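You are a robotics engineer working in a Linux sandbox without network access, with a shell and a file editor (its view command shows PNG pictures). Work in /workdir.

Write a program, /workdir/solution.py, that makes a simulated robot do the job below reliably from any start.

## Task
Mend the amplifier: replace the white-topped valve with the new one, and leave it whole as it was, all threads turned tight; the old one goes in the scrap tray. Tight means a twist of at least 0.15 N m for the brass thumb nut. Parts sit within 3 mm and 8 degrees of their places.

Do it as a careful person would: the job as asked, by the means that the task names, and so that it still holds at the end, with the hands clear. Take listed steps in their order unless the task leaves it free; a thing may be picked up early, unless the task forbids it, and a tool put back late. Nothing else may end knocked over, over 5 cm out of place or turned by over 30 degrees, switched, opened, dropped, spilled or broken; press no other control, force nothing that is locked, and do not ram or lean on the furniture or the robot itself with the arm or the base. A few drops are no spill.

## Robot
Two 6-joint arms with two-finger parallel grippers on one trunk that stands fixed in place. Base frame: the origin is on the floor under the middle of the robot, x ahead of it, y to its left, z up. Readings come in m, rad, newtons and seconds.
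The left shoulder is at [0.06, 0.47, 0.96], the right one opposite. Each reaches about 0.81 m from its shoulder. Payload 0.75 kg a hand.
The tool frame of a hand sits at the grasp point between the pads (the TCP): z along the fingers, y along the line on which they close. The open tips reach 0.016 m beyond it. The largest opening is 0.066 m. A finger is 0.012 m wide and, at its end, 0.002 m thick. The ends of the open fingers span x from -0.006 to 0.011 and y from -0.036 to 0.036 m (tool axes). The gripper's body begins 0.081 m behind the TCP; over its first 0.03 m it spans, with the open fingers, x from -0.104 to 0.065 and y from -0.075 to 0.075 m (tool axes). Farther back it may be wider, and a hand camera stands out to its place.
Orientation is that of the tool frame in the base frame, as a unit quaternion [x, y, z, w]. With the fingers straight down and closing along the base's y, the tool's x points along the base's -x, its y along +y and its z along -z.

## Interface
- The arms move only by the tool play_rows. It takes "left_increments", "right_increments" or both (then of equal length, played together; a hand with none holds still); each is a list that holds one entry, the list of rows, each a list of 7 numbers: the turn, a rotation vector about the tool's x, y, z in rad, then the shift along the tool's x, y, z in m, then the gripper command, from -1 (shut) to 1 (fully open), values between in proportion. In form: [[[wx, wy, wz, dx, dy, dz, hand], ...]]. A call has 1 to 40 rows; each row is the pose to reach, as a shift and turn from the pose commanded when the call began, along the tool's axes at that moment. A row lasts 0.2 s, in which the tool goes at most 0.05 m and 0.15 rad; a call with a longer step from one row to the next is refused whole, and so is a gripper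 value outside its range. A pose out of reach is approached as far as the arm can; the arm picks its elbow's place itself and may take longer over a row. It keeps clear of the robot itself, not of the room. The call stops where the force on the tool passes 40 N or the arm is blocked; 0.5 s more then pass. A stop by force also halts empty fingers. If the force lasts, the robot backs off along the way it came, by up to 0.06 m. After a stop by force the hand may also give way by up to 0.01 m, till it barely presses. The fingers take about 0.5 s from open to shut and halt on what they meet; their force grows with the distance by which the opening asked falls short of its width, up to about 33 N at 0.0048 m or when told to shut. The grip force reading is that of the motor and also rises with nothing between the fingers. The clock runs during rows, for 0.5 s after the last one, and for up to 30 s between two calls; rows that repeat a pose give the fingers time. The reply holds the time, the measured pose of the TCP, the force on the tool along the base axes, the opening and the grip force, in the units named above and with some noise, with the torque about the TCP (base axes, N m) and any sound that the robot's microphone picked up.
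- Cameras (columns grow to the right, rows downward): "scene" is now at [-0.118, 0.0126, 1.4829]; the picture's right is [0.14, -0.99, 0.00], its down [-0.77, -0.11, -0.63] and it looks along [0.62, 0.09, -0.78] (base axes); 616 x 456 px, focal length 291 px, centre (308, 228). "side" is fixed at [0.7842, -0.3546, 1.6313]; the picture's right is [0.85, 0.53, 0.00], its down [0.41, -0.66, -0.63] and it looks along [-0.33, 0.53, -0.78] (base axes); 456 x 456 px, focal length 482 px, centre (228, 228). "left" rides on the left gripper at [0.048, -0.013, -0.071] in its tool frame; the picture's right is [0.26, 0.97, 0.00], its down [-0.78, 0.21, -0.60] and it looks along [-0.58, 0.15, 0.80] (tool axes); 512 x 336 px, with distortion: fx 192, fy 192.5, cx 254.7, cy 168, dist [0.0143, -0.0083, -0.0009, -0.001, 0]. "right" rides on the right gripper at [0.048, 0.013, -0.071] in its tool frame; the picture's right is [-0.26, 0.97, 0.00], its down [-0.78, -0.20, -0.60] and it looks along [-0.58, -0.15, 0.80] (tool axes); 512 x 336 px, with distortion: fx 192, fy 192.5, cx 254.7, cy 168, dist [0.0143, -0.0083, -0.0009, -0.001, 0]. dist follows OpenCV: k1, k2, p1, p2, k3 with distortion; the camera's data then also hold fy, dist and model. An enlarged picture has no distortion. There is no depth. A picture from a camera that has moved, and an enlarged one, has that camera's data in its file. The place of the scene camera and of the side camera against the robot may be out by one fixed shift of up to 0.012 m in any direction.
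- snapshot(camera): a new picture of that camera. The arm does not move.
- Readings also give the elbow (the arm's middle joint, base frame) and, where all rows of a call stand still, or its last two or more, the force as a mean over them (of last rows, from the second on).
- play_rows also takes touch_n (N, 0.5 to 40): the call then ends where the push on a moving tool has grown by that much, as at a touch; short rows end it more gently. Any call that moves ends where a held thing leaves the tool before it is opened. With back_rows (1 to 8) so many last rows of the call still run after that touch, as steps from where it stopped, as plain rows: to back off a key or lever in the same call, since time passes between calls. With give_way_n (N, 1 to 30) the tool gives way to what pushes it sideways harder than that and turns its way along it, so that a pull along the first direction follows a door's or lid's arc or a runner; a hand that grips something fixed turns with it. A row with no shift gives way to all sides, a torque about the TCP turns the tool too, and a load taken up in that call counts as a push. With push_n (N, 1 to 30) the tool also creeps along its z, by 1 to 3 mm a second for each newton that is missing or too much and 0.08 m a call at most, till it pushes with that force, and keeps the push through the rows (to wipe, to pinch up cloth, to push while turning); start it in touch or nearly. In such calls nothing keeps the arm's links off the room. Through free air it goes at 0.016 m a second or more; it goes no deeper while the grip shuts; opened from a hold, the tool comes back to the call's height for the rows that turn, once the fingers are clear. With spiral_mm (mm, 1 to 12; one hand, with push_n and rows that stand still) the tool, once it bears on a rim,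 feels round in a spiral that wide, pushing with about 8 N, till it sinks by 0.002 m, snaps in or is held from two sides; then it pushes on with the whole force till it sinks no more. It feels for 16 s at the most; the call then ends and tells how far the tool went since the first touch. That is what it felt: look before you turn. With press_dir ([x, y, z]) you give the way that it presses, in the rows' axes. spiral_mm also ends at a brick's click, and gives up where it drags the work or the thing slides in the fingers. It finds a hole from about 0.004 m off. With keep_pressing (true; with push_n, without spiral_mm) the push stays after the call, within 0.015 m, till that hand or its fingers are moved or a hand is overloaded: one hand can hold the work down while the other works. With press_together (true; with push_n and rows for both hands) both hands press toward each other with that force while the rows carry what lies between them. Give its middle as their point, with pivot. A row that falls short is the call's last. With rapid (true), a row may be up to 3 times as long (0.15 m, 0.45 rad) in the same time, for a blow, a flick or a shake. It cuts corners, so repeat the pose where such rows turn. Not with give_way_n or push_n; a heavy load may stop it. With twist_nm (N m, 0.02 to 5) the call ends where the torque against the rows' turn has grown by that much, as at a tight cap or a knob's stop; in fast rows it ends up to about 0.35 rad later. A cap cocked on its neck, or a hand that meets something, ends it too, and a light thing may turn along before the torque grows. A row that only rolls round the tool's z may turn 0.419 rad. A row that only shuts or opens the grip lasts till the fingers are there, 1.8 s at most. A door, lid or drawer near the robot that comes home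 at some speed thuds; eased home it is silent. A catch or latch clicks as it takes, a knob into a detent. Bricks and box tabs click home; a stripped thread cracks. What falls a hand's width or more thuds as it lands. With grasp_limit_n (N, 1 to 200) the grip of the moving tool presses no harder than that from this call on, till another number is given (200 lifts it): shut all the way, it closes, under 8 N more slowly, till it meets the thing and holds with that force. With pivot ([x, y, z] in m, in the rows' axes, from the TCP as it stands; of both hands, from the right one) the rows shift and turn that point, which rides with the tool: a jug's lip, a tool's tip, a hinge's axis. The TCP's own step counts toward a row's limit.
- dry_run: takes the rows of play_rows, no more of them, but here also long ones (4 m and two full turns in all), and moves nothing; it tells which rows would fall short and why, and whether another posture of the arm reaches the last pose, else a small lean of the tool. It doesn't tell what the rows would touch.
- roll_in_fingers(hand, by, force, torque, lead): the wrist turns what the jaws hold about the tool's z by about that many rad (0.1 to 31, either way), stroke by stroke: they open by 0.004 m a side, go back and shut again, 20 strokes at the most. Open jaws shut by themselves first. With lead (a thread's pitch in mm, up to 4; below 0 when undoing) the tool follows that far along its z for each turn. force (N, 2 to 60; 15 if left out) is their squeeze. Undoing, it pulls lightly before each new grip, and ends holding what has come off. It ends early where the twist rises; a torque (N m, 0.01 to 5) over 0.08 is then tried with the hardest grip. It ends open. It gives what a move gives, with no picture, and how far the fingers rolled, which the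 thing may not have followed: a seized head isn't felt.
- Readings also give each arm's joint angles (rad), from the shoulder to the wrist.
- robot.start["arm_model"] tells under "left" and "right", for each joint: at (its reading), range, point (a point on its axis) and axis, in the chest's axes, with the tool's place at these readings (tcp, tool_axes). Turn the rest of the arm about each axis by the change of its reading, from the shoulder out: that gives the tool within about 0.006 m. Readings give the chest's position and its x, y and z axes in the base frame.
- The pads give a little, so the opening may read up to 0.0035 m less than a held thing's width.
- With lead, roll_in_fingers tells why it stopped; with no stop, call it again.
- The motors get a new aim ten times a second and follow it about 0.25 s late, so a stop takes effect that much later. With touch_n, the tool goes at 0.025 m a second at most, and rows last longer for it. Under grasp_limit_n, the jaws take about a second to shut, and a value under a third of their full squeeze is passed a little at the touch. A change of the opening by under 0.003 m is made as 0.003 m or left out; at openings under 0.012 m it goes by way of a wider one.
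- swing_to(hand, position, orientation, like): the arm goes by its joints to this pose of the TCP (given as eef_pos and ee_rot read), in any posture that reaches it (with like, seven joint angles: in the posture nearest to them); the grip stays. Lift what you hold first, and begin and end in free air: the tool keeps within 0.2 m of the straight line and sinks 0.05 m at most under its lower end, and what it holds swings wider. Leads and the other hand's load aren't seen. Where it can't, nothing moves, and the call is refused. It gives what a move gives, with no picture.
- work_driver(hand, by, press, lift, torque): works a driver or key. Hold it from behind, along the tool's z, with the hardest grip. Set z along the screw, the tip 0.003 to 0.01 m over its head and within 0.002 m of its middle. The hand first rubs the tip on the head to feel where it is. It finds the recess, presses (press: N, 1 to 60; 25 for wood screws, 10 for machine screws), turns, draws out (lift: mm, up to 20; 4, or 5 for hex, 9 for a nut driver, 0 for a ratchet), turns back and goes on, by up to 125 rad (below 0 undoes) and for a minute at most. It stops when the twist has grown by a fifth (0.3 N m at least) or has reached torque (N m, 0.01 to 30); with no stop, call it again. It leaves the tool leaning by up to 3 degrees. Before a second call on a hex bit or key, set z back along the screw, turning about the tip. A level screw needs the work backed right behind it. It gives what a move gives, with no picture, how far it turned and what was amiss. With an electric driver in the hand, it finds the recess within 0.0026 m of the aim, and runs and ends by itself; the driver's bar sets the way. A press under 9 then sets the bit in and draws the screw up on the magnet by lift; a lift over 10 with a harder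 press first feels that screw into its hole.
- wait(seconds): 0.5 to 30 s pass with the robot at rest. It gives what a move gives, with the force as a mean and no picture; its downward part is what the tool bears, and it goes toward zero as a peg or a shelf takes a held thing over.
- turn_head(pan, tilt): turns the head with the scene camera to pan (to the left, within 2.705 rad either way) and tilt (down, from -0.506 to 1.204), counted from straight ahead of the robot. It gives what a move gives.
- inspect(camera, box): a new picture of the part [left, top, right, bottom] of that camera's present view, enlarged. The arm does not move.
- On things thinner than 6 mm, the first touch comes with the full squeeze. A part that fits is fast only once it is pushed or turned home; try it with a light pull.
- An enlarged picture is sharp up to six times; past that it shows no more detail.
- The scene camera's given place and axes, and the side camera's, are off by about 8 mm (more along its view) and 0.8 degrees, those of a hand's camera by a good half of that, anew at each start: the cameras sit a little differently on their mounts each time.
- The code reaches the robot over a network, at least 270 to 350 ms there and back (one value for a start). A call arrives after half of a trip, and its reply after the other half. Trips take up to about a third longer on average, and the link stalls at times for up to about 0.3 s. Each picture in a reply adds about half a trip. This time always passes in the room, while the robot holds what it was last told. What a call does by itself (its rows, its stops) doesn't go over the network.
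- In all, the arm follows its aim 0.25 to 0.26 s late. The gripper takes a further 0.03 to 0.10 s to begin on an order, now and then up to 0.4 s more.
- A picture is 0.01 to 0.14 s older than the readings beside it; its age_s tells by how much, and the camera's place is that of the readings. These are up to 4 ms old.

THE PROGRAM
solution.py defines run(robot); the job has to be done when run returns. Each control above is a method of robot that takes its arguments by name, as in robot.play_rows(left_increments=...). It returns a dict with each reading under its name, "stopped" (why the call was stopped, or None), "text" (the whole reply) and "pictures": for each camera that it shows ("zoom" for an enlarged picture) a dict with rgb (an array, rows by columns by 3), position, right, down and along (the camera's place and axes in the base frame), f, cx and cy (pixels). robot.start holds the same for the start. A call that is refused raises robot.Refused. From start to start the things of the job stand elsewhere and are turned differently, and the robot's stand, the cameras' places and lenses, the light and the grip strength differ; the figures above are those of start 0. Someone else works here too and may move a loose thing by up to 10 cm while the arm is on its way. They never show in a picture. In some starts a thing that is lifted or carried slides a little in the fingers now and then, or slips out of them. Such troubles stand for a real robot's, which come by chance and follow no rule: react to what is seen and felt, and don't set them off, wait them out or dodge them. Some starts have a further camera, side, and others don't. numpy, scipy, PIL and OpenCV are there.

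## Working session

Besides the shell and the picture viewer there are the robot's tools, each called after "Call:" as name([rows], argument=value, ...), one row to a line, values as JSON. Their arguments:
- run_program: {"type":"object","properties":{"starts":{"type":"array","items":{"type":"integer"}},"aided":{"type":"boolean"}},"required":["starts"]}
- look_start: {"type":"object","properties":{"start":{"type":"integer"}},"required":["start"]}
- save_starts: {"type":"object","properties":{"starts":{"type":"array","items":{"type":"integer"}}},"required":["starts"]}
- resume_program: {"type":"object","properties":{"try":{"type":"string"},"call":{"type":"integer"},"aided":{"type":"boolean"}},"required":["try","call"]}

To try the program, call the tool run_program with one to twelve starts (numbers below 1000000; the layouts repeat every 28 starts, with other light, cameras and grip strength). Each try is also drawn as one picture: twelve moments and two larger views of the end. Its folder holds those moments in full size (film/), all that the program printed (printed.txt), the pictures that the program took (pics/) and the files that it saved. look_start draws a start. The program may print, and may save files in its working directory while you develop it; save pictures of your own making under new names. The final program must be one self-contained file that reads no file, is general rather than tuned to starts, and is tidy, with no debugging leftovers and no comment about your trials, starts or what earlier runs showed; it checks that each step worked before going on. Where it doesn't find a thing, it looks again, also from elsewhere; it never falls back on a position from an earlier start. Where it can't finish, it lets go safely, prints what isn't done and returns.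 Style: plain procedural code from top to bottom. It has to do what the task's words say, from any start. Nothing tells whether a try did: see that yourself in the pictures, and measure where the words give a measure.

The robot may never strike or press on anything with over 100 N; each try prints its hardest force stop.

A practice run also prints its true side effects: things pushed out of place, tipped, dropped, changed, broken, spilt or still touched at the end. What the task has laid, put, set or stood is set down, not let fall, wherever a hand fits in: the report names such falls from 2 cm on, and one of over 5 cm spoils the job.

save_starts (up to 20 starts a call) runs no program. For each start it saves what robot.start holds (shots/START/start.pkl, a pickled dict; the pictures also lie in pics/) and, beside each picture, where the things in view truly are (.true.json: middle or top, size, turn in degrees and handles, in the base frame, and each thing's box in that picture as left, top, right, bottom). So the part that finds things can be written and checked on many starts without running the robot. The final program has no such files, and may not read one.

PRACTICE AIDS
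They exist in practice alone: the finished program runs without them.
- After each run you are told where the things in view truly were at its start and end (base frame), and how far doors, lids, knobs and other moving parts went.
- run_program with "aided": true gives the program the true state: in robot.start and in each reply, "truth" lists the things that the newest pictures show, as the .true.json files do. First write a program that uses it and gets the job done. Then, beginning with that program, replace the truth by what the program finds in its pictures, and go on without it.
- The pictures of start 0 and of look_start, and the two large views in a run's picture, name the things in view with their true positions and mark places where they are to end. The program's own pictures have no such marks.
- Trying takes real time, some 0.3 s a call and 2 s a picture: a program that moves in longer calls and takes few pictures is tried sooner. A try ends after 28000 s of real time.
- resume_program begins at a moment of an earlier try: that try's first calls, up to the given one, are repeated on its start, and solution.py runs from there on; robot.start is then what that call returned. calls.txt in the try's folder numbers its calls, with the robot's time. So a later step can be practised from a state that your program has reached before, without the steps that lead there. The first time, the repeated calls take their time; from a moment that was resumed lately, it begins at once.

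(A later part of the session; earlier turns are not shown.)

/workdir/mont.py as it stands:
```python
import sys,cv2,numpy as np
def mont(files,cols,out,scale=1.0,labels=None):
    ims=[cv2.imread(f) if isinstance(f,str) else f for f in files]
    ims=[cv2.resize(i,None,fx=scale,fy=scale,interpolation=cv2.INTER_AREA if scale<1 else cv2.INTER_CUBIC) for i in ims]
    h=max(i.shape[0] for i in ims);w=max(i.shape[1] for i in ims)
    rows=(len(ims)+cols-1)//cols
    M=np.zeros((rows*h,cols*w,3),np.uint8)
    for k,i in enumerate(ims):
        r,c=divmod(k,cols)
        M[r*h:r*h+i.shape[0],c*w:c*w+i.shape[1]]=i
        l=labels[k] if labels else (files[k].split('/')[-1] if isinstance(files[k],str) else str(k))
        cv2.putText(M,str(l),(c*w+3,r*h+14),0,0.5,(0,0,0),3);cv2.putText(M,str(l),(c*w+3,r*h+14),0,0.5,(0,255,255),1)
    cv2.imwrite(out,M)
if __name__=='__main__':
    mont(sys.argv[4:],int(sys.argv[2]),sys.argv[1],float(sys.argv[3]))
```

Call:
run_program(starts=[0,1,3,5,7,9,12,14], aided=true)

```text
start 0: the program ran to its end; ended at 69 s after 46 calls; force stops 0; side effects: none; picture: runs/017_start0/film.png
truly, at the start (base frame, m): retainer bar middle [0.43, 0.14, 0.928], turned -90.0 degrees; valve middle [0.43, 0.172, 0.882], turned -90.0 degrees; valve middle [0.563, -0.112, 0.806], turned -53.0 degrees; brass thumb nut middle [0.43, 0.225, 0.939], turned -90.0 degrees; brass thumb nut middle [0.43, 0.055, 0.939], turned -90.0 degrees; white-topped valve middle [0.43, 0.108, 0.882], turned -90.0 degrees; scrap top [0.4, -0.07, 0.796], turned -90.0 degrees; scrap tray middle [0.4, -0.07, 0.807], turned -90.0 degrees; amplifier chassis middle [0.464, 0.14, 0.865], turned -90.0 degrees; service work board middle [0.46, 0.13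, 0.793], turned -90.0 degrees
truly, at the end (base frame, m): retainer bar middle [0.43, 0.14, 0.928], turned -90.0 degrees; valve middle [0.43, 0.172, 0.882], turned -90.0 degrees; valve middle [0.563, -0.112, 0.806], turned -53.0 degrees; brass thumb nut middle [0.43, 0.225, 0.939], turned -90.0 degrees; brass thumb nut middle [0.43, 0.055, 0.939], turned -90.0 degrees; white-topped valve middle [0.43, 0.108, 0.882], turned -90.0 degrees; scrap top [0.4, -0.07, 0.796], turned -90.0 degrees; scrap tray middle [0.4, -0.07, 0.807], turned -90.0 degrees; lithium cell middle [0.65, -0.23, 0.819], turned -10.0 degrees; job sheet middle [0.45, -0.365, 0.781], its own corners [[0.365, -0.332, 0.78], [0.391, -0.434, 0.781], [0.534, -0.398, 0.78], [0.509, -0.296, 0.78]], 100% lying open; lithium cell middle [0.65, -0.29, 0.819], turned 30.0 degrees; yellow guitar plug middle [0.659, -0.125, 0.787], turned 62.0 degrees; mixing cup middle [0.62, -0.4, 0.808], turned -90.0 degrees; amplifier chassis middle [0.464, 0.14, 0.865], turned -90.0 degrees; service work board middle [0.46, 0.13, 0.793], turned -90.0 degrees; test button middle [0.77, -0.332, 0.827], slid to -0.0 (shut 0.0, open 0.002)
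truly, parts that move: test button slides from 0 (shut) to 2 (open) mm: -0 at the start, -0 to -0 on the way, -0 at the end

start 1: the program ran to its end; ended at 64 s after 46 calls; force stops 0; side effects: none; picture: runs/017_start1/film.png
truly, at the start (base frame, m): retainer bar middle [0.38, 0.09, 0.928], turned -90.0 degrees; valve middle [0.38, 0.122, 0.882], turned -90.0 degrees; valve middle [0.461, -0.185, 0.806], turned 123.0 degrees; brass thumb nut middle [0.38, 0.175, 0.939], turned -90.0 degrees; brass thumb nut middle [0.38, 0.005, 0.939], turned -90.0 degrees; white-topped valve middle [0.38, 0.058, 0.882], turned -90.0 degrees; scrap top [0.362, -0.126, 0.796], turned -117.0 degrees; scrap tray middle [0.362, -0.126, 0.807], turned -117.0 degrees; amplifier chassis middle [0.414, 0.09, 0.865], turned -90.0 degrees; service work board middle [0.41, 0.08, 0.793], turned -90.0 degrees; cavity cover middle [0.703, 0.14, 0.932], turned -90.0 degrees
truly, at the end (base frame, m): retainer bar middle [0.38, 0.09, 0.928], turned -90.0 degrees; valve middle [0.38, 0.122, 0.882], turned -90.0 degrees; valve middle [0.461, -0.185, 0.806], turned 123.0 degrees; brass thumb nut middle [0.38, 0.175, 0.939], turned -90.0 degrees; brass thumb nut middle [0.38, 0.005, 0.939], turned -90.0 degrees; white-topped valve middle [0.38, 0.058, 0.882], turned -90.0 degrees; scrap top [0.362, -0.126, 0.796], turned -117.0 degrees; scrap tray middle [0.362, -0.126, 0.807], turned -117.0 degrees; lithium cell middle [0.6, -0.28, 0.819], turned -10.0 degrees; yellow guitar plug middle [0.609, -0.175, 0.787], turned 62.0 degrees; lithium cell middle [0.6, -0.34, 0.819], turned 30.0 degrees; amplifier chassis middle [0.414, 0.09, 0.865], turned -90.0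 degrees; job sheet middle [0.4, -0.415, 0.781], its own corners [[0.316, -0.382, 0.78], [0.341, -0.484, 0.781], [0.484, -0.448, 0.78], [0.459, -0.346, 0.78]], 100% lying open; service work board middle [0.41, 0.08, 0.793], turned -90.0 degrees; mixing cup middle [0.57, -0.45, 0.808], turned -90.0 degrees; test button middle [0.72, -0.381, 0.827], slid to -0.0 (shut 0.0, open 0.002)
truly, parts that move: test button slides from 0 (shut) to 2 (open) mm: -0 at the start, -0 to -0 on the way, -0 at the end

start 3: the program ran to its end; ended at 66 s after 46 calls; force stops 0; side effects: none; picture: runs/017_start3/film.png
truly, at the start (base frame, m): retainer bar middle [0.33, 0.09, 0.928], turned -90.0 degrees; valve middle [0.33, 0.122, 0.882], turned -90.0 degrees; valve middle [0.503, -0.137, 0.795], turned 13.0 degrees; brass thumb nut middle [0.33, 0.175, 0.939], turned -90.0 degrees; brass thumb nut middle [0.33, 0.005, 0.939], turned -90.0 degrees; white-topped valve middle [0.33, 0.058, 0.882], turned -90.0 degrees; scrap top [0.341, -0.164, 0.796], turned 88.0 degrees; scrap tray middle [0.341, -0.164, 0.807], turned 88.0 degrees; amplifier chassis middle [0.364, 0.09, 0.865], turned -90.0 degrees; service work board middle [0.36, 0.08, 0.793], turned -90.0 degrees; cavity cover middle [0.653, 0.14, 0.932], turned -90.0 degrees; yellow guitar plug middle [0.559, -0.175, 0.787], turned 64.0 degrees; lithium cell middle [0.55, -0.28, 0.819], turned -10.0 degrees
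truly, at the end (base frame, m): retainer bar middle [0.33, 0.09, 0.928], turned -90.0 degrees; valve middle [0.33, 0.122, 0.882], turned -90.0 degrees; valve middle [0.503, -0.137, 0.795], turned 13.0 degrees; brass thumb nut middle [0.33, 0.175, 0.939], turned -90.0 degrees; brass thumb nut middle [0.33, 0.005, 0.939], turned -90.0 degrees; white-topped valve middle [0.33, 0.058, 0.882], turned -90.0 degrees; scrap top [0.341, -0.164, 0.796], turned 88.0 degrees; scrap tray middle [0.341, -0.164, 0.807], turned 88.0 degrees; lithium cell middle [0.55, -0.28, 0.819], turned -10.0 degrees; yellow guitar plug middle [0.559, -0.175, 0.787], turned 64.0 degrees; lithium cell middle [0.55, -0.34, 0.819], turned 30.0 degrees; amplifier chassis middle [0.364, 0.09, 0.865], turned -90.0 degrees; service work board middle [0.36, 0.08, 0.793], turned -90.0 degrees; job sheet middle [0.35, -0.415, 0.781], its own corners [[0.266, -0.382, 0.78], [0.291, -0.484, 0.781], [0.434, -0.448, 0.78], [0.409, -0.346, 0.78]], 100% lying open; mixing cup middle [0.52, -0.45, 0.808], turned -90.0 degrees; test button middle [0.67, -0.381, 0.827], slid to -0.0 (shut 0.0, open 0.002)
truly, parts that move: test button slides from 0 (shut) to 2 (open) mm: -0 at the start, -0 to -0 on the way, -0 at the end

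start 5: the program ran to its end; ended at 67 s after 46 calls; force stops 0; side effects: none; picture: runs/017_start5/film.png
truly, at the start (base frame, m): retainer bar middle [0.33, 0.09, 0.928], turned -90.0 degrees; valve middle [0.33, 0.122, 0.882], turned -90.0 degrees; valve middle [0.519, -0.128, 0.795], turned 169.0 degrees; brass thumb nut middle [0.33, 0.175, 0.939], turned -90.0 degrees; brass thumb nut middle [0.33, 0.005, 0.939], turned -90.0 degrees; white-topped valve middle [0.33, 0.058, 0.882], turned -90.0 degrees; scrap top [0.3, -0.12, 0.796], turned -90.0 degrees; scrap tray middle [0.3, -0.12, 0.807], turned -90.0 degrees; amplifier chassis middle [0.364, 0.09, 0.865], turned -90.0 degrees; service work board middle [0.36, 0.08, 0.793], turned -90.0 degrees; cavity cover middle [0.653, 0.14, 0.932], turned -90.0 degrees; yellow guitar plug middle [0.559, -0.175, 0.787], turned -121.0 degrees; lithium cell middle [0.55, -0.28, 0.819], turned -10.0 degrees
truly, at the end (base frame, m): retainer bar middle [0.33, 0.09, 0.928], turned -90.0 degrees; valve middle [0.33, 0.122, 0.882], turned -90.0 degrees; valve middle [0.519, -0.128, 0.795], turned 169.0 degrees; brass thumb nut middle [0.33, 0.175, 0.939], turned -90.0 degrees; brass thumb nut middle [0.33, 0.005, 0.939], turned -90.0 degrees; white-topped valve middle [0.33, 0.058, 0.882], turned -90.0 degrees; scrap top [0.3, -0.12, 0.796], turned -90.0 degrees; lithium cell middle [0.55, -0.28, 0.819], turned -10.0 degrees; yellow guitar plug middle [0.559, -0.175, 0.787], turned -121.0 degrees; scrap tray middle [0.3, -0.12, 0.807], turned -90.0 degrees; lithium cell middle [0.55, -0.34, 0.819], turned 30.0 degrees; amplifier chassis middle [0.364, 0.09, 0.865], turned -90.0 degrees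; job sheet middle [0.35, -0.415, 0.781], its own corners [[0.266, -0.382, 0.78], [0.291, -0.484, 0.781], [0.434, -0.448, 0.78], [0.409, -0.346, 0.78]], 100% lying open; service work board middle [0.36, 0.08, 0.793], turned -90.0 degrees; mixing cup middle [0.52, -0.45, 0.808], turned -90.0 degrees; cover screw middle [0.602, 0.142, 0.928], turned -90.0 degrees
truly, parts that move: test button slides from 0 (shut) to 2 (open) mm: -0 at the start, -0 to -0 on the way, -0 at the end

start 7: the program ran to its end; ended at 64 s after 46 calls; force stops 0; side effects: none; picture: runs/017_start7/film.png
truly, at the start (base frame, m): retainer bar middle [0.38, 0.19, 0.928], turned -90.0 degrees; valve middle [0.38, 0.222, 0.882], turned -90.0 degrees; valve middle [0.489, 0.003, 0.807], turned -39.0 degrees; brass thumb nut middle [0.38, 0.275, 0.939], turned -90.0 degrees; brass thumb nut middle [0.38, 0.105, 0.939], turned -90.0 degrees; white-topped valve middle [0.38, 0.158, 0.882], turned -90.0 degrees; scrap top [0.378, -0.041, 0.796], turned -179.0 degrees; amplifier chassis middle [0.414, 0.19, 0.865], turned -90.0 degrees; practice fretboard middle [0.325, -0.6, 0.79], turned -88.0 degrees; service work board middle [0.41, 0.18, 0.793], turned -90.0 degrees; job sheet middle [0.4, -0.315, 0.781], its own corners [[0.316, -0.282, 0.78], [0.341, -0.384, 0.781], [0.484, -0.348, 0.78], [0.459, -0.246, 0.78]], 100% lying open
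truly, at the end (base frame, m): retainer bar middle [0.38, 0.19, 0.928], turned -90.0 degrees; valve middle [0.38, 0.222, 0.882], turned -90.0 degrees; valve middle [0.489, 0.003, 0.807], turned -39.0 degrees; brass thumb nut middle [0.38, 0.275, 0.939], turned -90.0 degrees; brass thumb nut middle [0.38, 0.105, 0.939], turned -90.0 degrees; white-topped valve middle [0.38, 0.158, 0.882], turned -90.0 degrees; scrap top [0.378, -0.041, 0.796], turned -179.0 degrees; scrap tray middle [0.378, -0.041, 0.807], turned -179.0 degrees; lithium cell middle [0.6, -0.18, 0.819], turned -10.0 degrees; lithium cell middle [0.6, -0.24, 0.819], turned 30.0 degrees; job sheet middle [0.4, -0.315, 0.781], its own corners [[0.316, -0.282, 0.78], [0.341, -0.384, 0.781], [0.484, -0.348, 0.78], [0.459, -0.246, 0.78]], 100% lying open; yellow guitar plug middle [0.609, -0.075, 0.787], turned 62.0 degrees; mixing cup middle [0.57, -0.35, 0.808], turned -90.0 degrees; amplifier chassis middle [0.414, 0.19, 0.865], turned -90.0 degrees; test button middle [0.72, -0.281, 0.827], slid to -0.0 (shut 0.0, open 0.002); service work board middle [0.41, 0.18, 0.793], turned -90.0 degrees
truly, parts that move: test button slides from 0 (shut) to 2 (open) mm: -0 at the start, -0 to -0 on the way, -0 at the end

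start 9: the program ran to its end; ended at 68 s after 46 calls; force stops 0; side effects: none; picture: runs/017_start9/film.png
truly, at the start (base frame, m): retainer bar middle [0.43, 0.09, 0.928], turned -90.0 degrees; valve middle [0.43, 0.122, 0.882], turned -90.0 degrees; valve middle [0.605, -0.098, 0.795], turned 37.0 degrees; brass thumb nut middle [0.43, 0.175, 0.939], turned -90.0 degrees; brass thumb nut middle [0.43, 0.005, 0.939], turned -90.0 degrees; white-topped valve middle [0.43, 0.058, 0.882], turned -90.0 degrees; scrap top [0.461, -0.183, 0.796], turned -42.0 degrees; amplifier leaflet middle [0.485, 0.58, 0.913], turned -90.0 degrees; scrap tray middle [0.461, -0.183, 0.807], turned -42.0 degrees; amplifier chassis middle [0.464, 0.09, 0.865], turned -90.0 degrees; service work board middle [0.46, 0.08, 0.793], turned -90.0 degrees; wax tin middle [0.45, 1.01, 0.788], turned -90.0 degrees; cross-head screwdriver middle [0.675, 0.792, 0.79], turned -97.0 degrees
truly, at the end (base frame, m): retainer bar middle [0.43, 0.09, 0.928], turned -90.0 degrees; valve middle [0.43, 0.122, 0.882], turned -90.0 degrees; valve middle [0.605, -0.098, 0.795], turned 37.0 degrees; brass thumb nut middle [0.43, 0.175, 0.939], turned -90.0 degrees; brass thumb nut middle [0.43, 0.005, 0.939], turned -90.0 degrees; white-topped valve middle [0.43, 0.058, 0.882], turned -90.0 degrees; scrap top [0.461, -0.183, 0.796], turned -42.0 degrees; scrap tray middle [0.461, -0.183, 0.807], turned -42.0 degrees; lithium cell middle [0.65, -0.28, 0.819], turned -10.0 degrees; yellow guitar plug middle [0.659, -0.175, 0.787], turned 62.0 degrees; amplifier chassis middle [0.464, 0.09, 0.865], turned -90.0 degrees; lithium cell middle [0.65, -0.34, 0.819], turned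 30.0 degrees; service work board middle [0.46, 0.08, 0.793], turned -90.0 degrees; job sheet middle [0.45, -0.415, 0.781], its own corners [[0.365, -0.382, 0.78], [0.391, -0.484, 0.781], [0.534, -0.448, 0.78], [0.509, -0.346, 0.78]], 100% lying open; mixing cup middle [0.62, -0.45, 0.808], turned -90.0 degrees; test button middle [0.77, -0.382, 0.827], slid to -0.0 (shut 0.0, open 0.002)
truly, parts that move: test button slides from 0 (shut) to 2 (open) mm: -0 at the start, -0 to -0 on the way, -0 at the end

start 12: the program ran to its end; ended at 66 s after 46 calls; force stops 0; side effects: none; picture: runs/017_start12/film.png
truly, at the start (base frame, m): retainer bar middle [0.43, 0.09, 0.928], turned -90.0 degrees; valve middle [0.43, 0.122, 0.882], turned -90.0 degrees; valve middle [0.556, -0.226, 0.795], turned -98.0 degrees; brass thumb nut middle [0.43, 0.175, 0.939], turned -90.0 degrees; brass thumb nut middle [0.43, 0.005, 0.939], turned -90.0 degrees; white-topped valve middle [0.43, 0.058, 0.882], turned -90.0 degrees; scrap top [0.437, -0.173, 0.796], turned 38.0 degrees; scrap tray middle [0.437, -0.173, 0.807], turned 38.0 degrees; amplifier chassis middle [0.464, 0.09, 0.865], turned -90.0 degrees; service work board middle [0.46, 0.08, 0.793], turned -90.0 degrees
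truly, at the end (base frame, m): retainer bar middle [0.43, 0.09, 0.928], turned -90.0 degrees; valve middle [0.43, 0.122, 0.882], turned -90.0 degrees; valve middle [0.556, -0.226, 0.795], turned -98.0 degrees; brass thumb nut middle [0.43, 0.175, 0.939], turned -90.0 degrees; brass thumb nut middle [0.43, 0.005, 0.939], turned -90.0 degrees; white-topped valve middle [0.43, 0.058, 0.882], turned -90.0 degrees; scrap top [0.437, -0.173, 0.796], turned 38.0 degrees; scrap tray middle [0.437, -0.173, 0.807], turned 38.0 degrees; lithium cell middle [0.65, -0.28, 0.819], turned -10.0 degrees; yellow guitar plug middle [0.659, -0.175, 0.787], turned 62.0 degrees; amplifier chassis middle [0.464, 0.09, 0.865], turned -90.0 degrees; lithium cell middle [0.65, -0.34, 0.819], turned 30.0 degrees; service work board middle [0.46, 0.08, 0.793], turned -90.0 degrees; job sheet middle [0.45, -0.415, 0.781], its own corners [[0.365, -0.382, 0.78], [0.391, -0.484, 0.781], [0.534, -0.448, 0.78], [0.509, -0.346, 0.78]], 100% lying open; mixing cup middle [0.62, -0.45, 0.808], turned -90.0 degrees; test button middle [0.77, -0.382, 0.827], slid to -0.0 (shut 0.0, open 0.002)
truly, parts that move: test button slides from 0 (shut) to 2 (open) mm: -0 at the start, -0 to -0 on the way, -0 at the end

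start 14: the program ran to its end; ended at 67 s after 46 calls; force stops 0; side effects: none; picture: runs/017_start14/film.png
truly, at the start (base frame, m): retainer bar middle [0.43, 0.09, 0.928], turned -90.0 degrees; valve middle [0.43, 0.122, 0.882], turned -90.0 degrees; valve middle [0.503, -0.16, 0.807], turned 165.0 degrees; brass thumb nut middle [0.43, 0.175, 0.939], turned -90.0 degrees; brass thumb nut middle [0.43, 0.005, 0.939], turned -90.0 degrees; white-topped valve middle [0.43, 0.058, 0.882], turned -90.0 degrees; scrap top [0.4, -0.12, 0.796], turned -90.0 degrees; scrap tray middle [0.4, -0.12, 0.807], turned -90.0 degrees; amplifier chassis middle [0.464, 0.09, 0.865], turned -90.0 degrees; service work board middle [0.46, 0.08, 0.793], turned -90.0 degrees
truly, at the end (base frame, m): retainer bar middle [0.43, 0.09, 0.928], turned -90.0 degrees; valve middle [0.43, 0.122, 0.882], turned -90.0 degrees; valve middle [0.503, -0.16, 0.807], turned 165.0 degrees; brass thumb nut middle [0.43, 0.175, 0.939], turned -90.0 degrees; brass thumb nut middle [0.43, 0.005, 0.939], turned -90.0 degrees; white-topped valve middle [0.43, 0.058, 0.882], turned -90.0 degrees; scrap top [0.4, -0.12, 0.796], turned -90.0 degrees; scrap tray middle [0.4, -0.12, 0.807], turned -90.0 degrees; lithium cell middle [0.65, -0.28, 0.819], turned -10.0 degrees; yellow guitar plug middle [0.659, -0.175, 0.787], turned 62.0 degrees; amplifier chassis middle [0.464, 0.09, 0.865], turned -90.0 degrees; service work board middle [0.46, 0.08, 0.793], turned -90.0 degrees; job sheet middle [0.45, -0.415, 0.781], its own corners [[0.365, -0.382, 0.78], [0.391, -0.484, 0.781], [0.534, -0.448, 0.78], [0.509, -0.346, 0.78]], 100% lying open; lithium cell middle [0.65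, -0.34, 0.819], turned 30.0 degrees; mixing cup middle [0.62, -0.45, 0.808], turned -90.0 degrees; cover screw middle [0.702, 0.142, 0.928], turned -90.0 degrees
```

```bash
cd /workdir && ls runs/017_start0 runs/017_start0/pics && python3 - <<'E'
import pickle,cv2,numpy as np
from mont import mont
ims=[];lab=[]
for s in (0,1,3,5):
    T,L=pickle.load(open(f'runs/017_start{s}/log.pkl','rb'))
    for i in (0,1,2):
        ims.append(L[i]['pic']['rgb'][...,::-1].copy());lab.append(f"{s} {L[i]['tag']} w{L[i]['r']['left_width']}")
print(ims[0].shape, {k:v for k,v in L[0]['pic'].items() if k!='rgb'})
mont(ims,3,'v/a.png',0.8,lab)
E
```

```text
runs/017_start0:
calls.txt
film
film.png
log.pkl
pics
printed.txt
solution.py

runs/017_start0/pics:
000_left.json
000_left.png
000_right.json
000_right.png
000_scene.json
000_scene.png
000_side.json
000_side.png
005_zoom.json
005_zoom.png
007_zoom.json
007_zoom.png
009_zoom.json
009_zoom.png
013_zoom.json
013_zoom.png
015_zoom.json
015_zoom.png
018_zoom.json
018_zoom.png
021_left.json
021_left.png
022_zoom.json
022_zoom.png
025_left.json
025_left.png
026_zoom.json
026_zoom.png
029_left.json
029_left.png
030_zoom.json
030_zoom.png
034_left.json
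034_left.png
035_zoom.json
035_zoom.png
038_left.json
038_left.png
039_zoom.json
039_zoom.png
043_left.json
043_left.png
044_zoom.json
044_zoom.png
047_left.json
047_left.png
048_zoom.json
048_zoom.png
052_right.json
052_right.png
053_zoom.json
053_zoom.png
056_right.json
056_right.png
057_zoom.json
057_zoom.png
(333, 512, 3) {'position': array([0.2496, 0.2367, 1.1922]), 'right': array([-0.2571,  0.9664,  0.001 ]), 'down': array([0.7728, 0.2049, 0.6007]), 'along': array([ 0.5803,  0.1552, -0.7995]), 'f': 326.0, 'cx': 253.0, 'cy': 129.8, 'age_s': 0.039}
```

View /workdir/v/a.png

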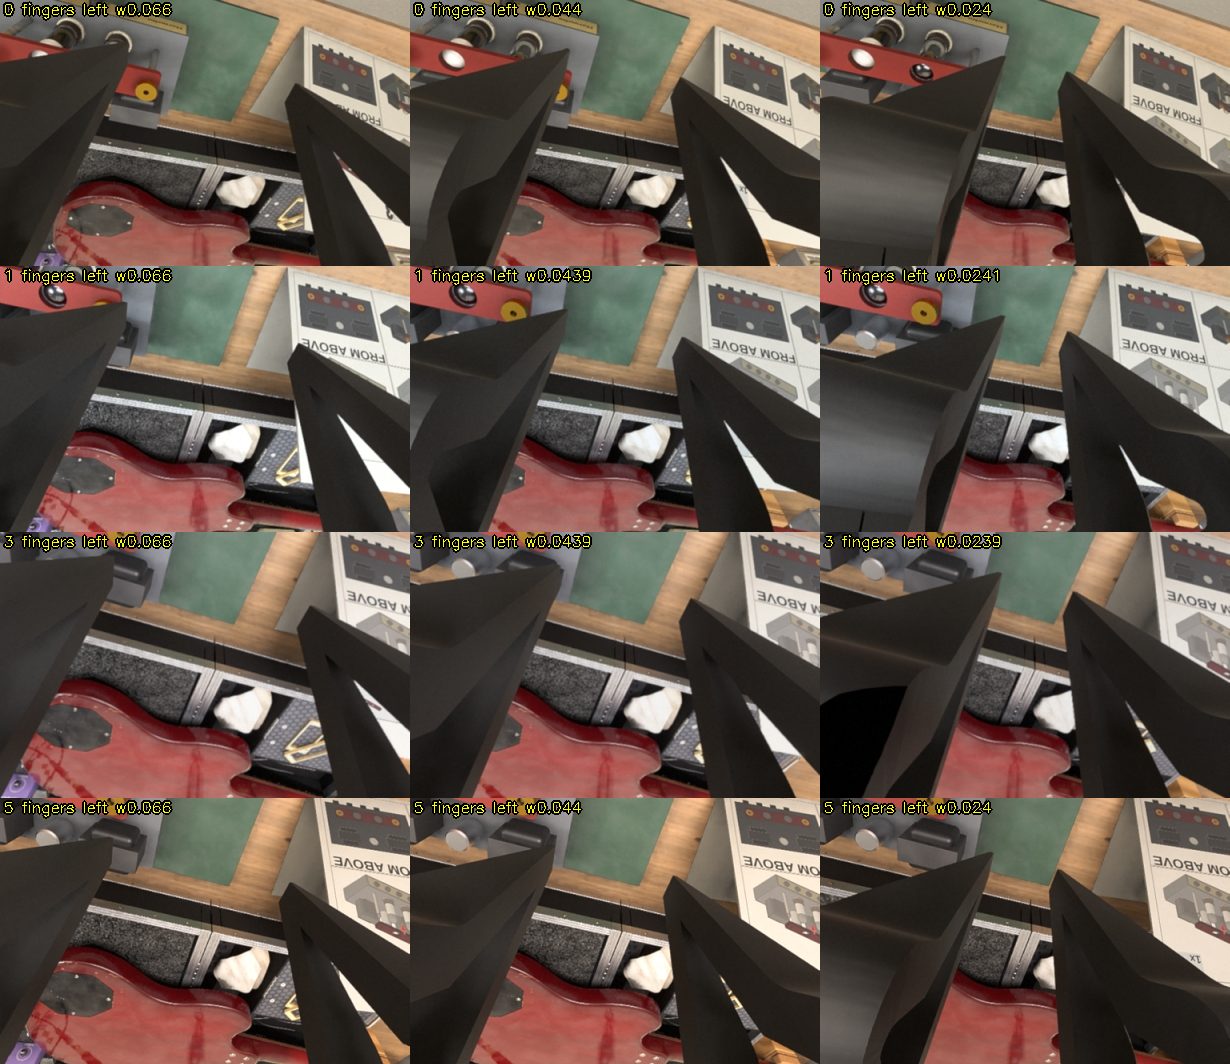

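```bash
cd /workdir && python3 - <<'E'
import pickle,cv2,numpy as np
from mont import mont
ims=[];lab=[]
for s in (1,):
    T,L=pickle.load(open(f'runs/017_start{s}/log.pkl','rb'))
    for i in range(6,len(L)):
        if 'z' in L[i]['tag'] or i==6:
            ims.append(L[i]['pic']['rgb'][...,::-1].copy());lab.append(f"{s} {i} {L[i]['tag']}")
mont(ims,3,'v/a.png',1,lab)
E
```

```text
(no output)
```

View /workdir/v/a.png

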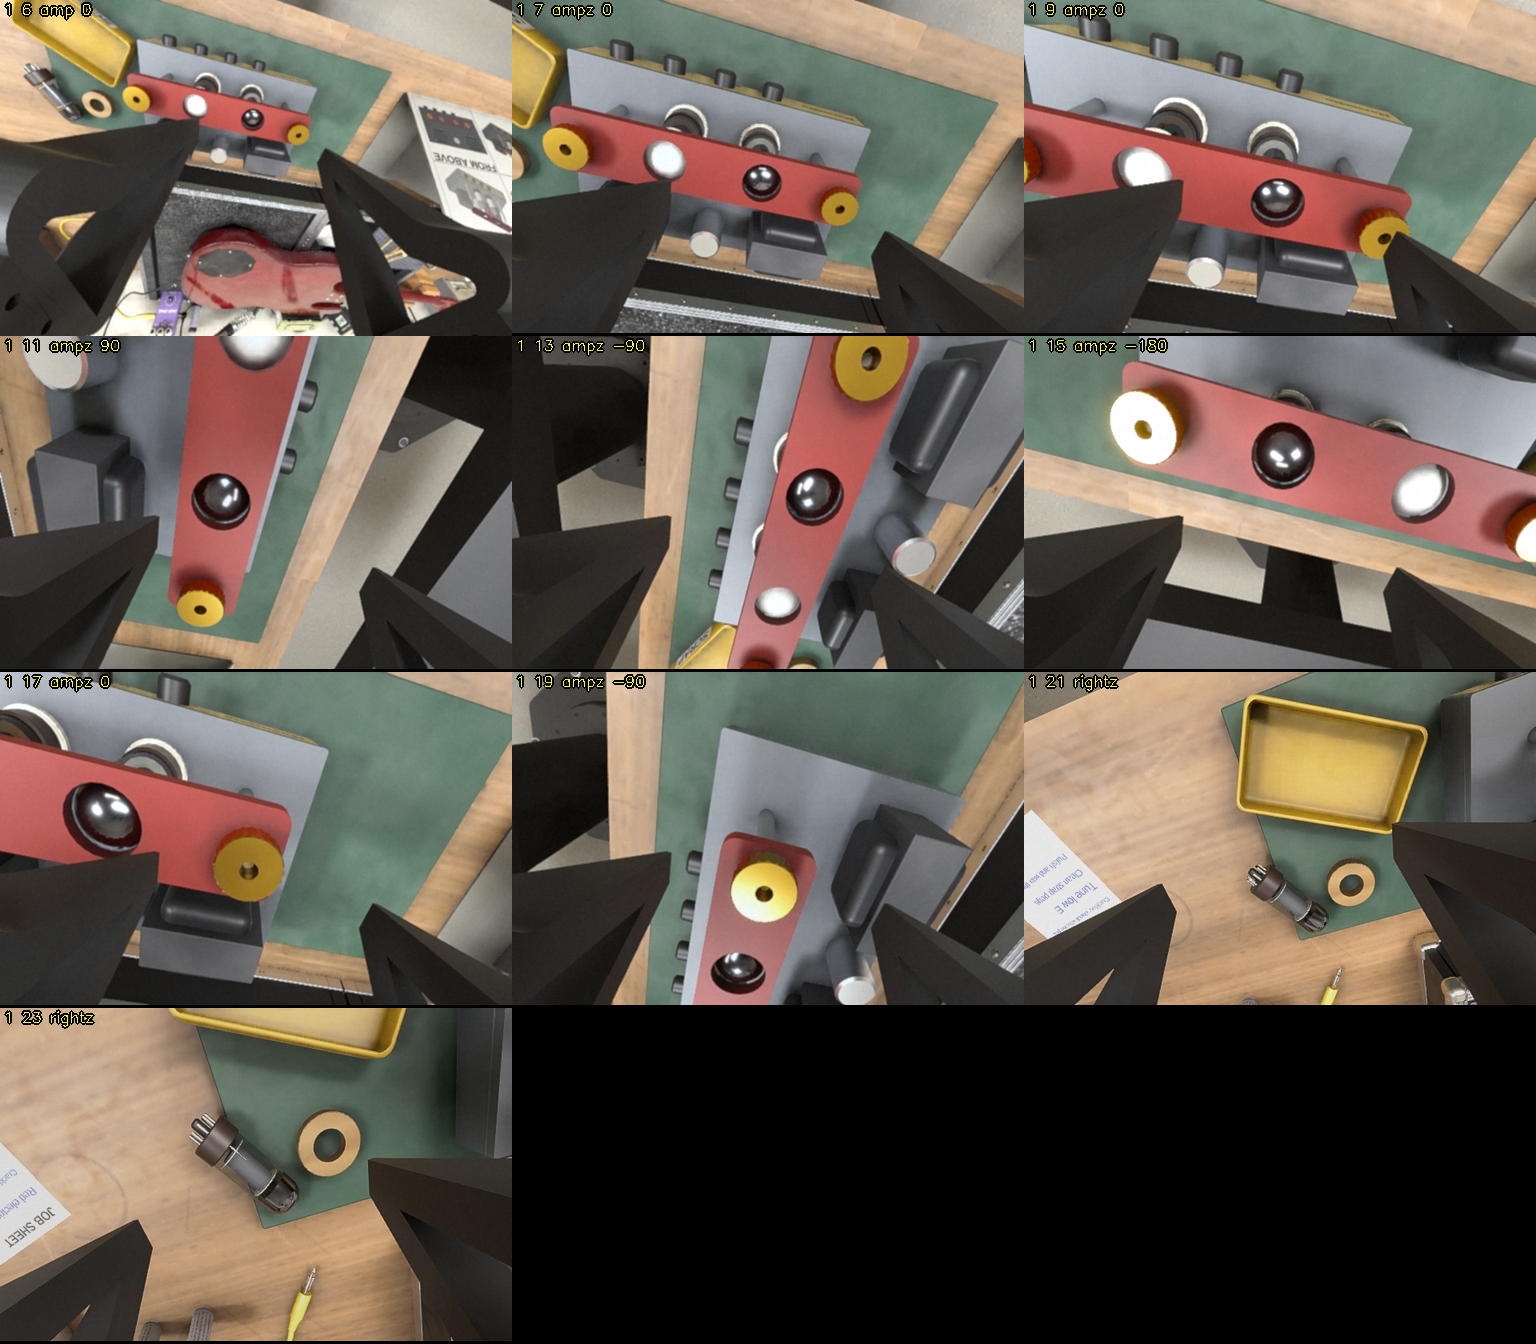

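```bash
cd /workdir && python3 - <<'E'
import pickle,cv2,numpy as np
from mont import mont
ims=[];lab=[]
T,L=pickle.load(open(f'runs/017_start0/log.pkl','rb'))
for i in (0,2,3,5):
    im=L[i]['pic']['rgb'][...,::-1].astype(float)
    im=(255*(im/255)**0.55).astype(np.uint8)
    ims.append(im);lab.append(f"{i} {L[i]['tag']}")
    p=L[i]['pic'];r=L[i]['r'];h=L[i]['tag'].split()[1]
    from scipy.spatial.transform import Rotation as Rot
    R=Rot.from_quat(r[h+'_ee_rot']).as_matrix()
    print(h,r[h+'_width'],R.T@(p['position']-r[h+'_eef_pos']),R.T@p['right'],R.T@p['along'],p['f'],p['cx'],p['cy'])
mont(ims,2,'v/a.png',1.5,lab)
for s in (0,1,3,5,7,9,12,14):
    T,L=pickle.load(open(f'runs/017_start{s}/log.pkl','rb'))
    for i in (0,3,6):
        p=L[i]['pic'];r=L[i]['r'];h='right' if i==3 else 'left'
        R=Rot.from_quat(r[h+'_ee_rot']).as_matrix()
        print(s,h,np.round(R.T@(p['position']-r[h+'_eef_pos']),4),np.round(R.T@p['right'],3),np.round(R.T@p['along'],3),p['f'],p['cx'],p['cy'],p.get('fy'),p.get('dist'))
E
```

```text
left 0.066 [ 0.04861521 -0.0129     -0.07129503] [2.56305150e-01 9.66600000e-01 7.74789701e-04] [-0.57819896  0.1526      0.8014192 ] 326.0 253.0 129.8
left 0.024 [ 0.04895653 -0.01300154 -0.07139383] [0.25558768 0.96671309 0.00154765] [-0.57740386  0.1514391   0.80234362] 326.0 253.0 129.8
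right 0.066 [ 0.04853713  0.01242215 -0.07051728] [-2.56032609e-01  9.66624457e-01 -1.52196195e-04] [-0.57900819 -0.15329386  0.80085225] 326.0 253.0 129.8
right 0.024 [ 0.04859492  0.01232305 -0.07071681] [-0.25592721  0.96661632  0.00145879] [-0.57841344 -0.15429194  0.80111269] 326.0 253.0 129.8
0 left [ 0.0486 -0.0129 -0.0713] [0.256 0.967 0.001] [-0.578  0.153  0.801] 326.0 253.0 129.8 None None
0 right [ 0.0485  0.0124 -0.0705] [-0.256  0.967 -0.   ] [-0.579 -0.153  0.801] 326.0 253.0 129.8 None None
0 left [ 0.0487 -0.0131 -0.0714] [0.256 0.967 0.003] [-0.578  0.151  0.802] 192.0 254.7 168.0 192.5 [ 0.0143 -0.0083 -0.0009 -0.001   0.    ]
1 left [ 0.0477 -0.0133 -0.0713] [ 0.254  0.967 -0.001] [-0.576  0.152  0.803] 326.0 253.0 129.8 None None
1 right [ 0.0479  0.0124 -0.0706] [-0.257  0.966  0.001] [-0.576 -0.154  0.803] 326.0 253.0 129.8 None None
1 left [ 0.0477 -0.0132 -0.0713] [ 0.256  0.967 -0.   ] [-0.576  0.153  0.803] 192.0 254.7 168.0 192.5 [ 0.0143 -0.0083 -0.0009 -0.001   0.    ]
3 left [ 0.0482 -0.0135 -0.0717] [ 0.258  0.966 -0.   ] [-0.575  0.154  0.803] 326.0 253.0 129.8 None None
3 right [ 0.0486  0.0121 -0.0705] [-0.255  0.967  0.   ] [-0.577 -0.152  0.803] 326.0 253.0 129.8 None None
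3 left [ 0.048  -0.0147 -0.0718] [0.256 0.967 0.002] [-0.576  0.151  0.803] 192.0 254.7 168.0 192.5 [ 0.0143 -0.0083 -0.0009 -0.001   0.    ]
5 left [ 0.049  -0.0127 -0.0716] [ 0.257  0.966 -0.   ] [-0.577  0.154  0.802] 326.0 253.0 129.8 None None
5 right [ 0.0487  0.0127 -0.0705] [-0.256  0.967 -0.001] [-0.578 -0.152  0.802] 326.0 253.0 129.8 None None
5 left [ 0.0488 -0.0127 -0.0716] [0.257 0.966 0.002] [-0.578  0.152  0.802] 192.0 254.7 168.0 192.5 [ 0.0143 -0.0083 -0.0009 -0.001   0.    ]
7 left [ 0.0474 -0.0131 -0.0714] [0.255 0.967 0.002] [-0.577  0.151  0.803] 326.0 253.0 129.8 None None
7 right [ 0.0475  0.0124 -0.0709] [-0.257  0.966  0.   ] [-0.577 -0.154  0.802] 326.0 253.0 129.8 None None
7 left [ 0.0471 -0.0129 -0.0716] [0.256 0.967 0.003] [-0.578  0.151  0.802] 192.0 254.7 168.0 192.5 [ 0.0143 -0.0083 -0.0009 -0.001   0.    ]
9 left [ 0.0486 -0.0129 -0.0713] [0.257 0.966 0.   ] [-0.576  0.153  0.803] 326.0 253.0 129.8 None None
9 right [ 0.0487  0.0125 -0.0709] [-0.254  0.967 -0.   ] [-0.578 -0.152  0.802] 326.0 253.0 129.8 None None
9 left [ 0.0483 -0.0131 -0.0714] [ 0.257  0.966 -0.001] [-0.578  0.155  0.801] 192.0 254.7 168.0 192.5 [ 0.0143 -0.0083 -0.0009 -0.001   0.    ]
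12 left [ 0.0486 -0.0131 -0.0716] [0.255 0.967 0.001] [-0.577  0.152  0.803] 326.0 253.0 129.8 None None
12 right [ 0.0488  0.0125 -0.0706] [-0.256  0.967  0.   ] [-0.578 -0.153  0.802] 326.0 253.0 129.8 None None
12 left [ 0.0487 -0.0131 -0.0714] [0.255 0.967 0.001] [-0.577  0.151  0.803] 192.0 254.7 168.0 192.5 [ 0.0143 -0.0083 -0.0009 -0.001   0.    ]
14 left [ 0.0453 -0.0116 -0.0676] [0.257 0.967 0.   ] [-0.577  0.153  0.802] 326.0 253.0 129.8 None None
14 right [ 0.0485  0.0129 -0.0705] [-0.255  0.967 -0.001] [-0.579 -0.152  0.801] 326.0 253.0 129.8 None None
14 left [ 0.0456 -0.0116 -0.0676] [0.258 0.966 0.002] [-0.578  0.153  0.801] 192.0 254.7 168.0 192.5 [ 0.0143 -0.0083 -0.0009 -0.001   0.    ]
```

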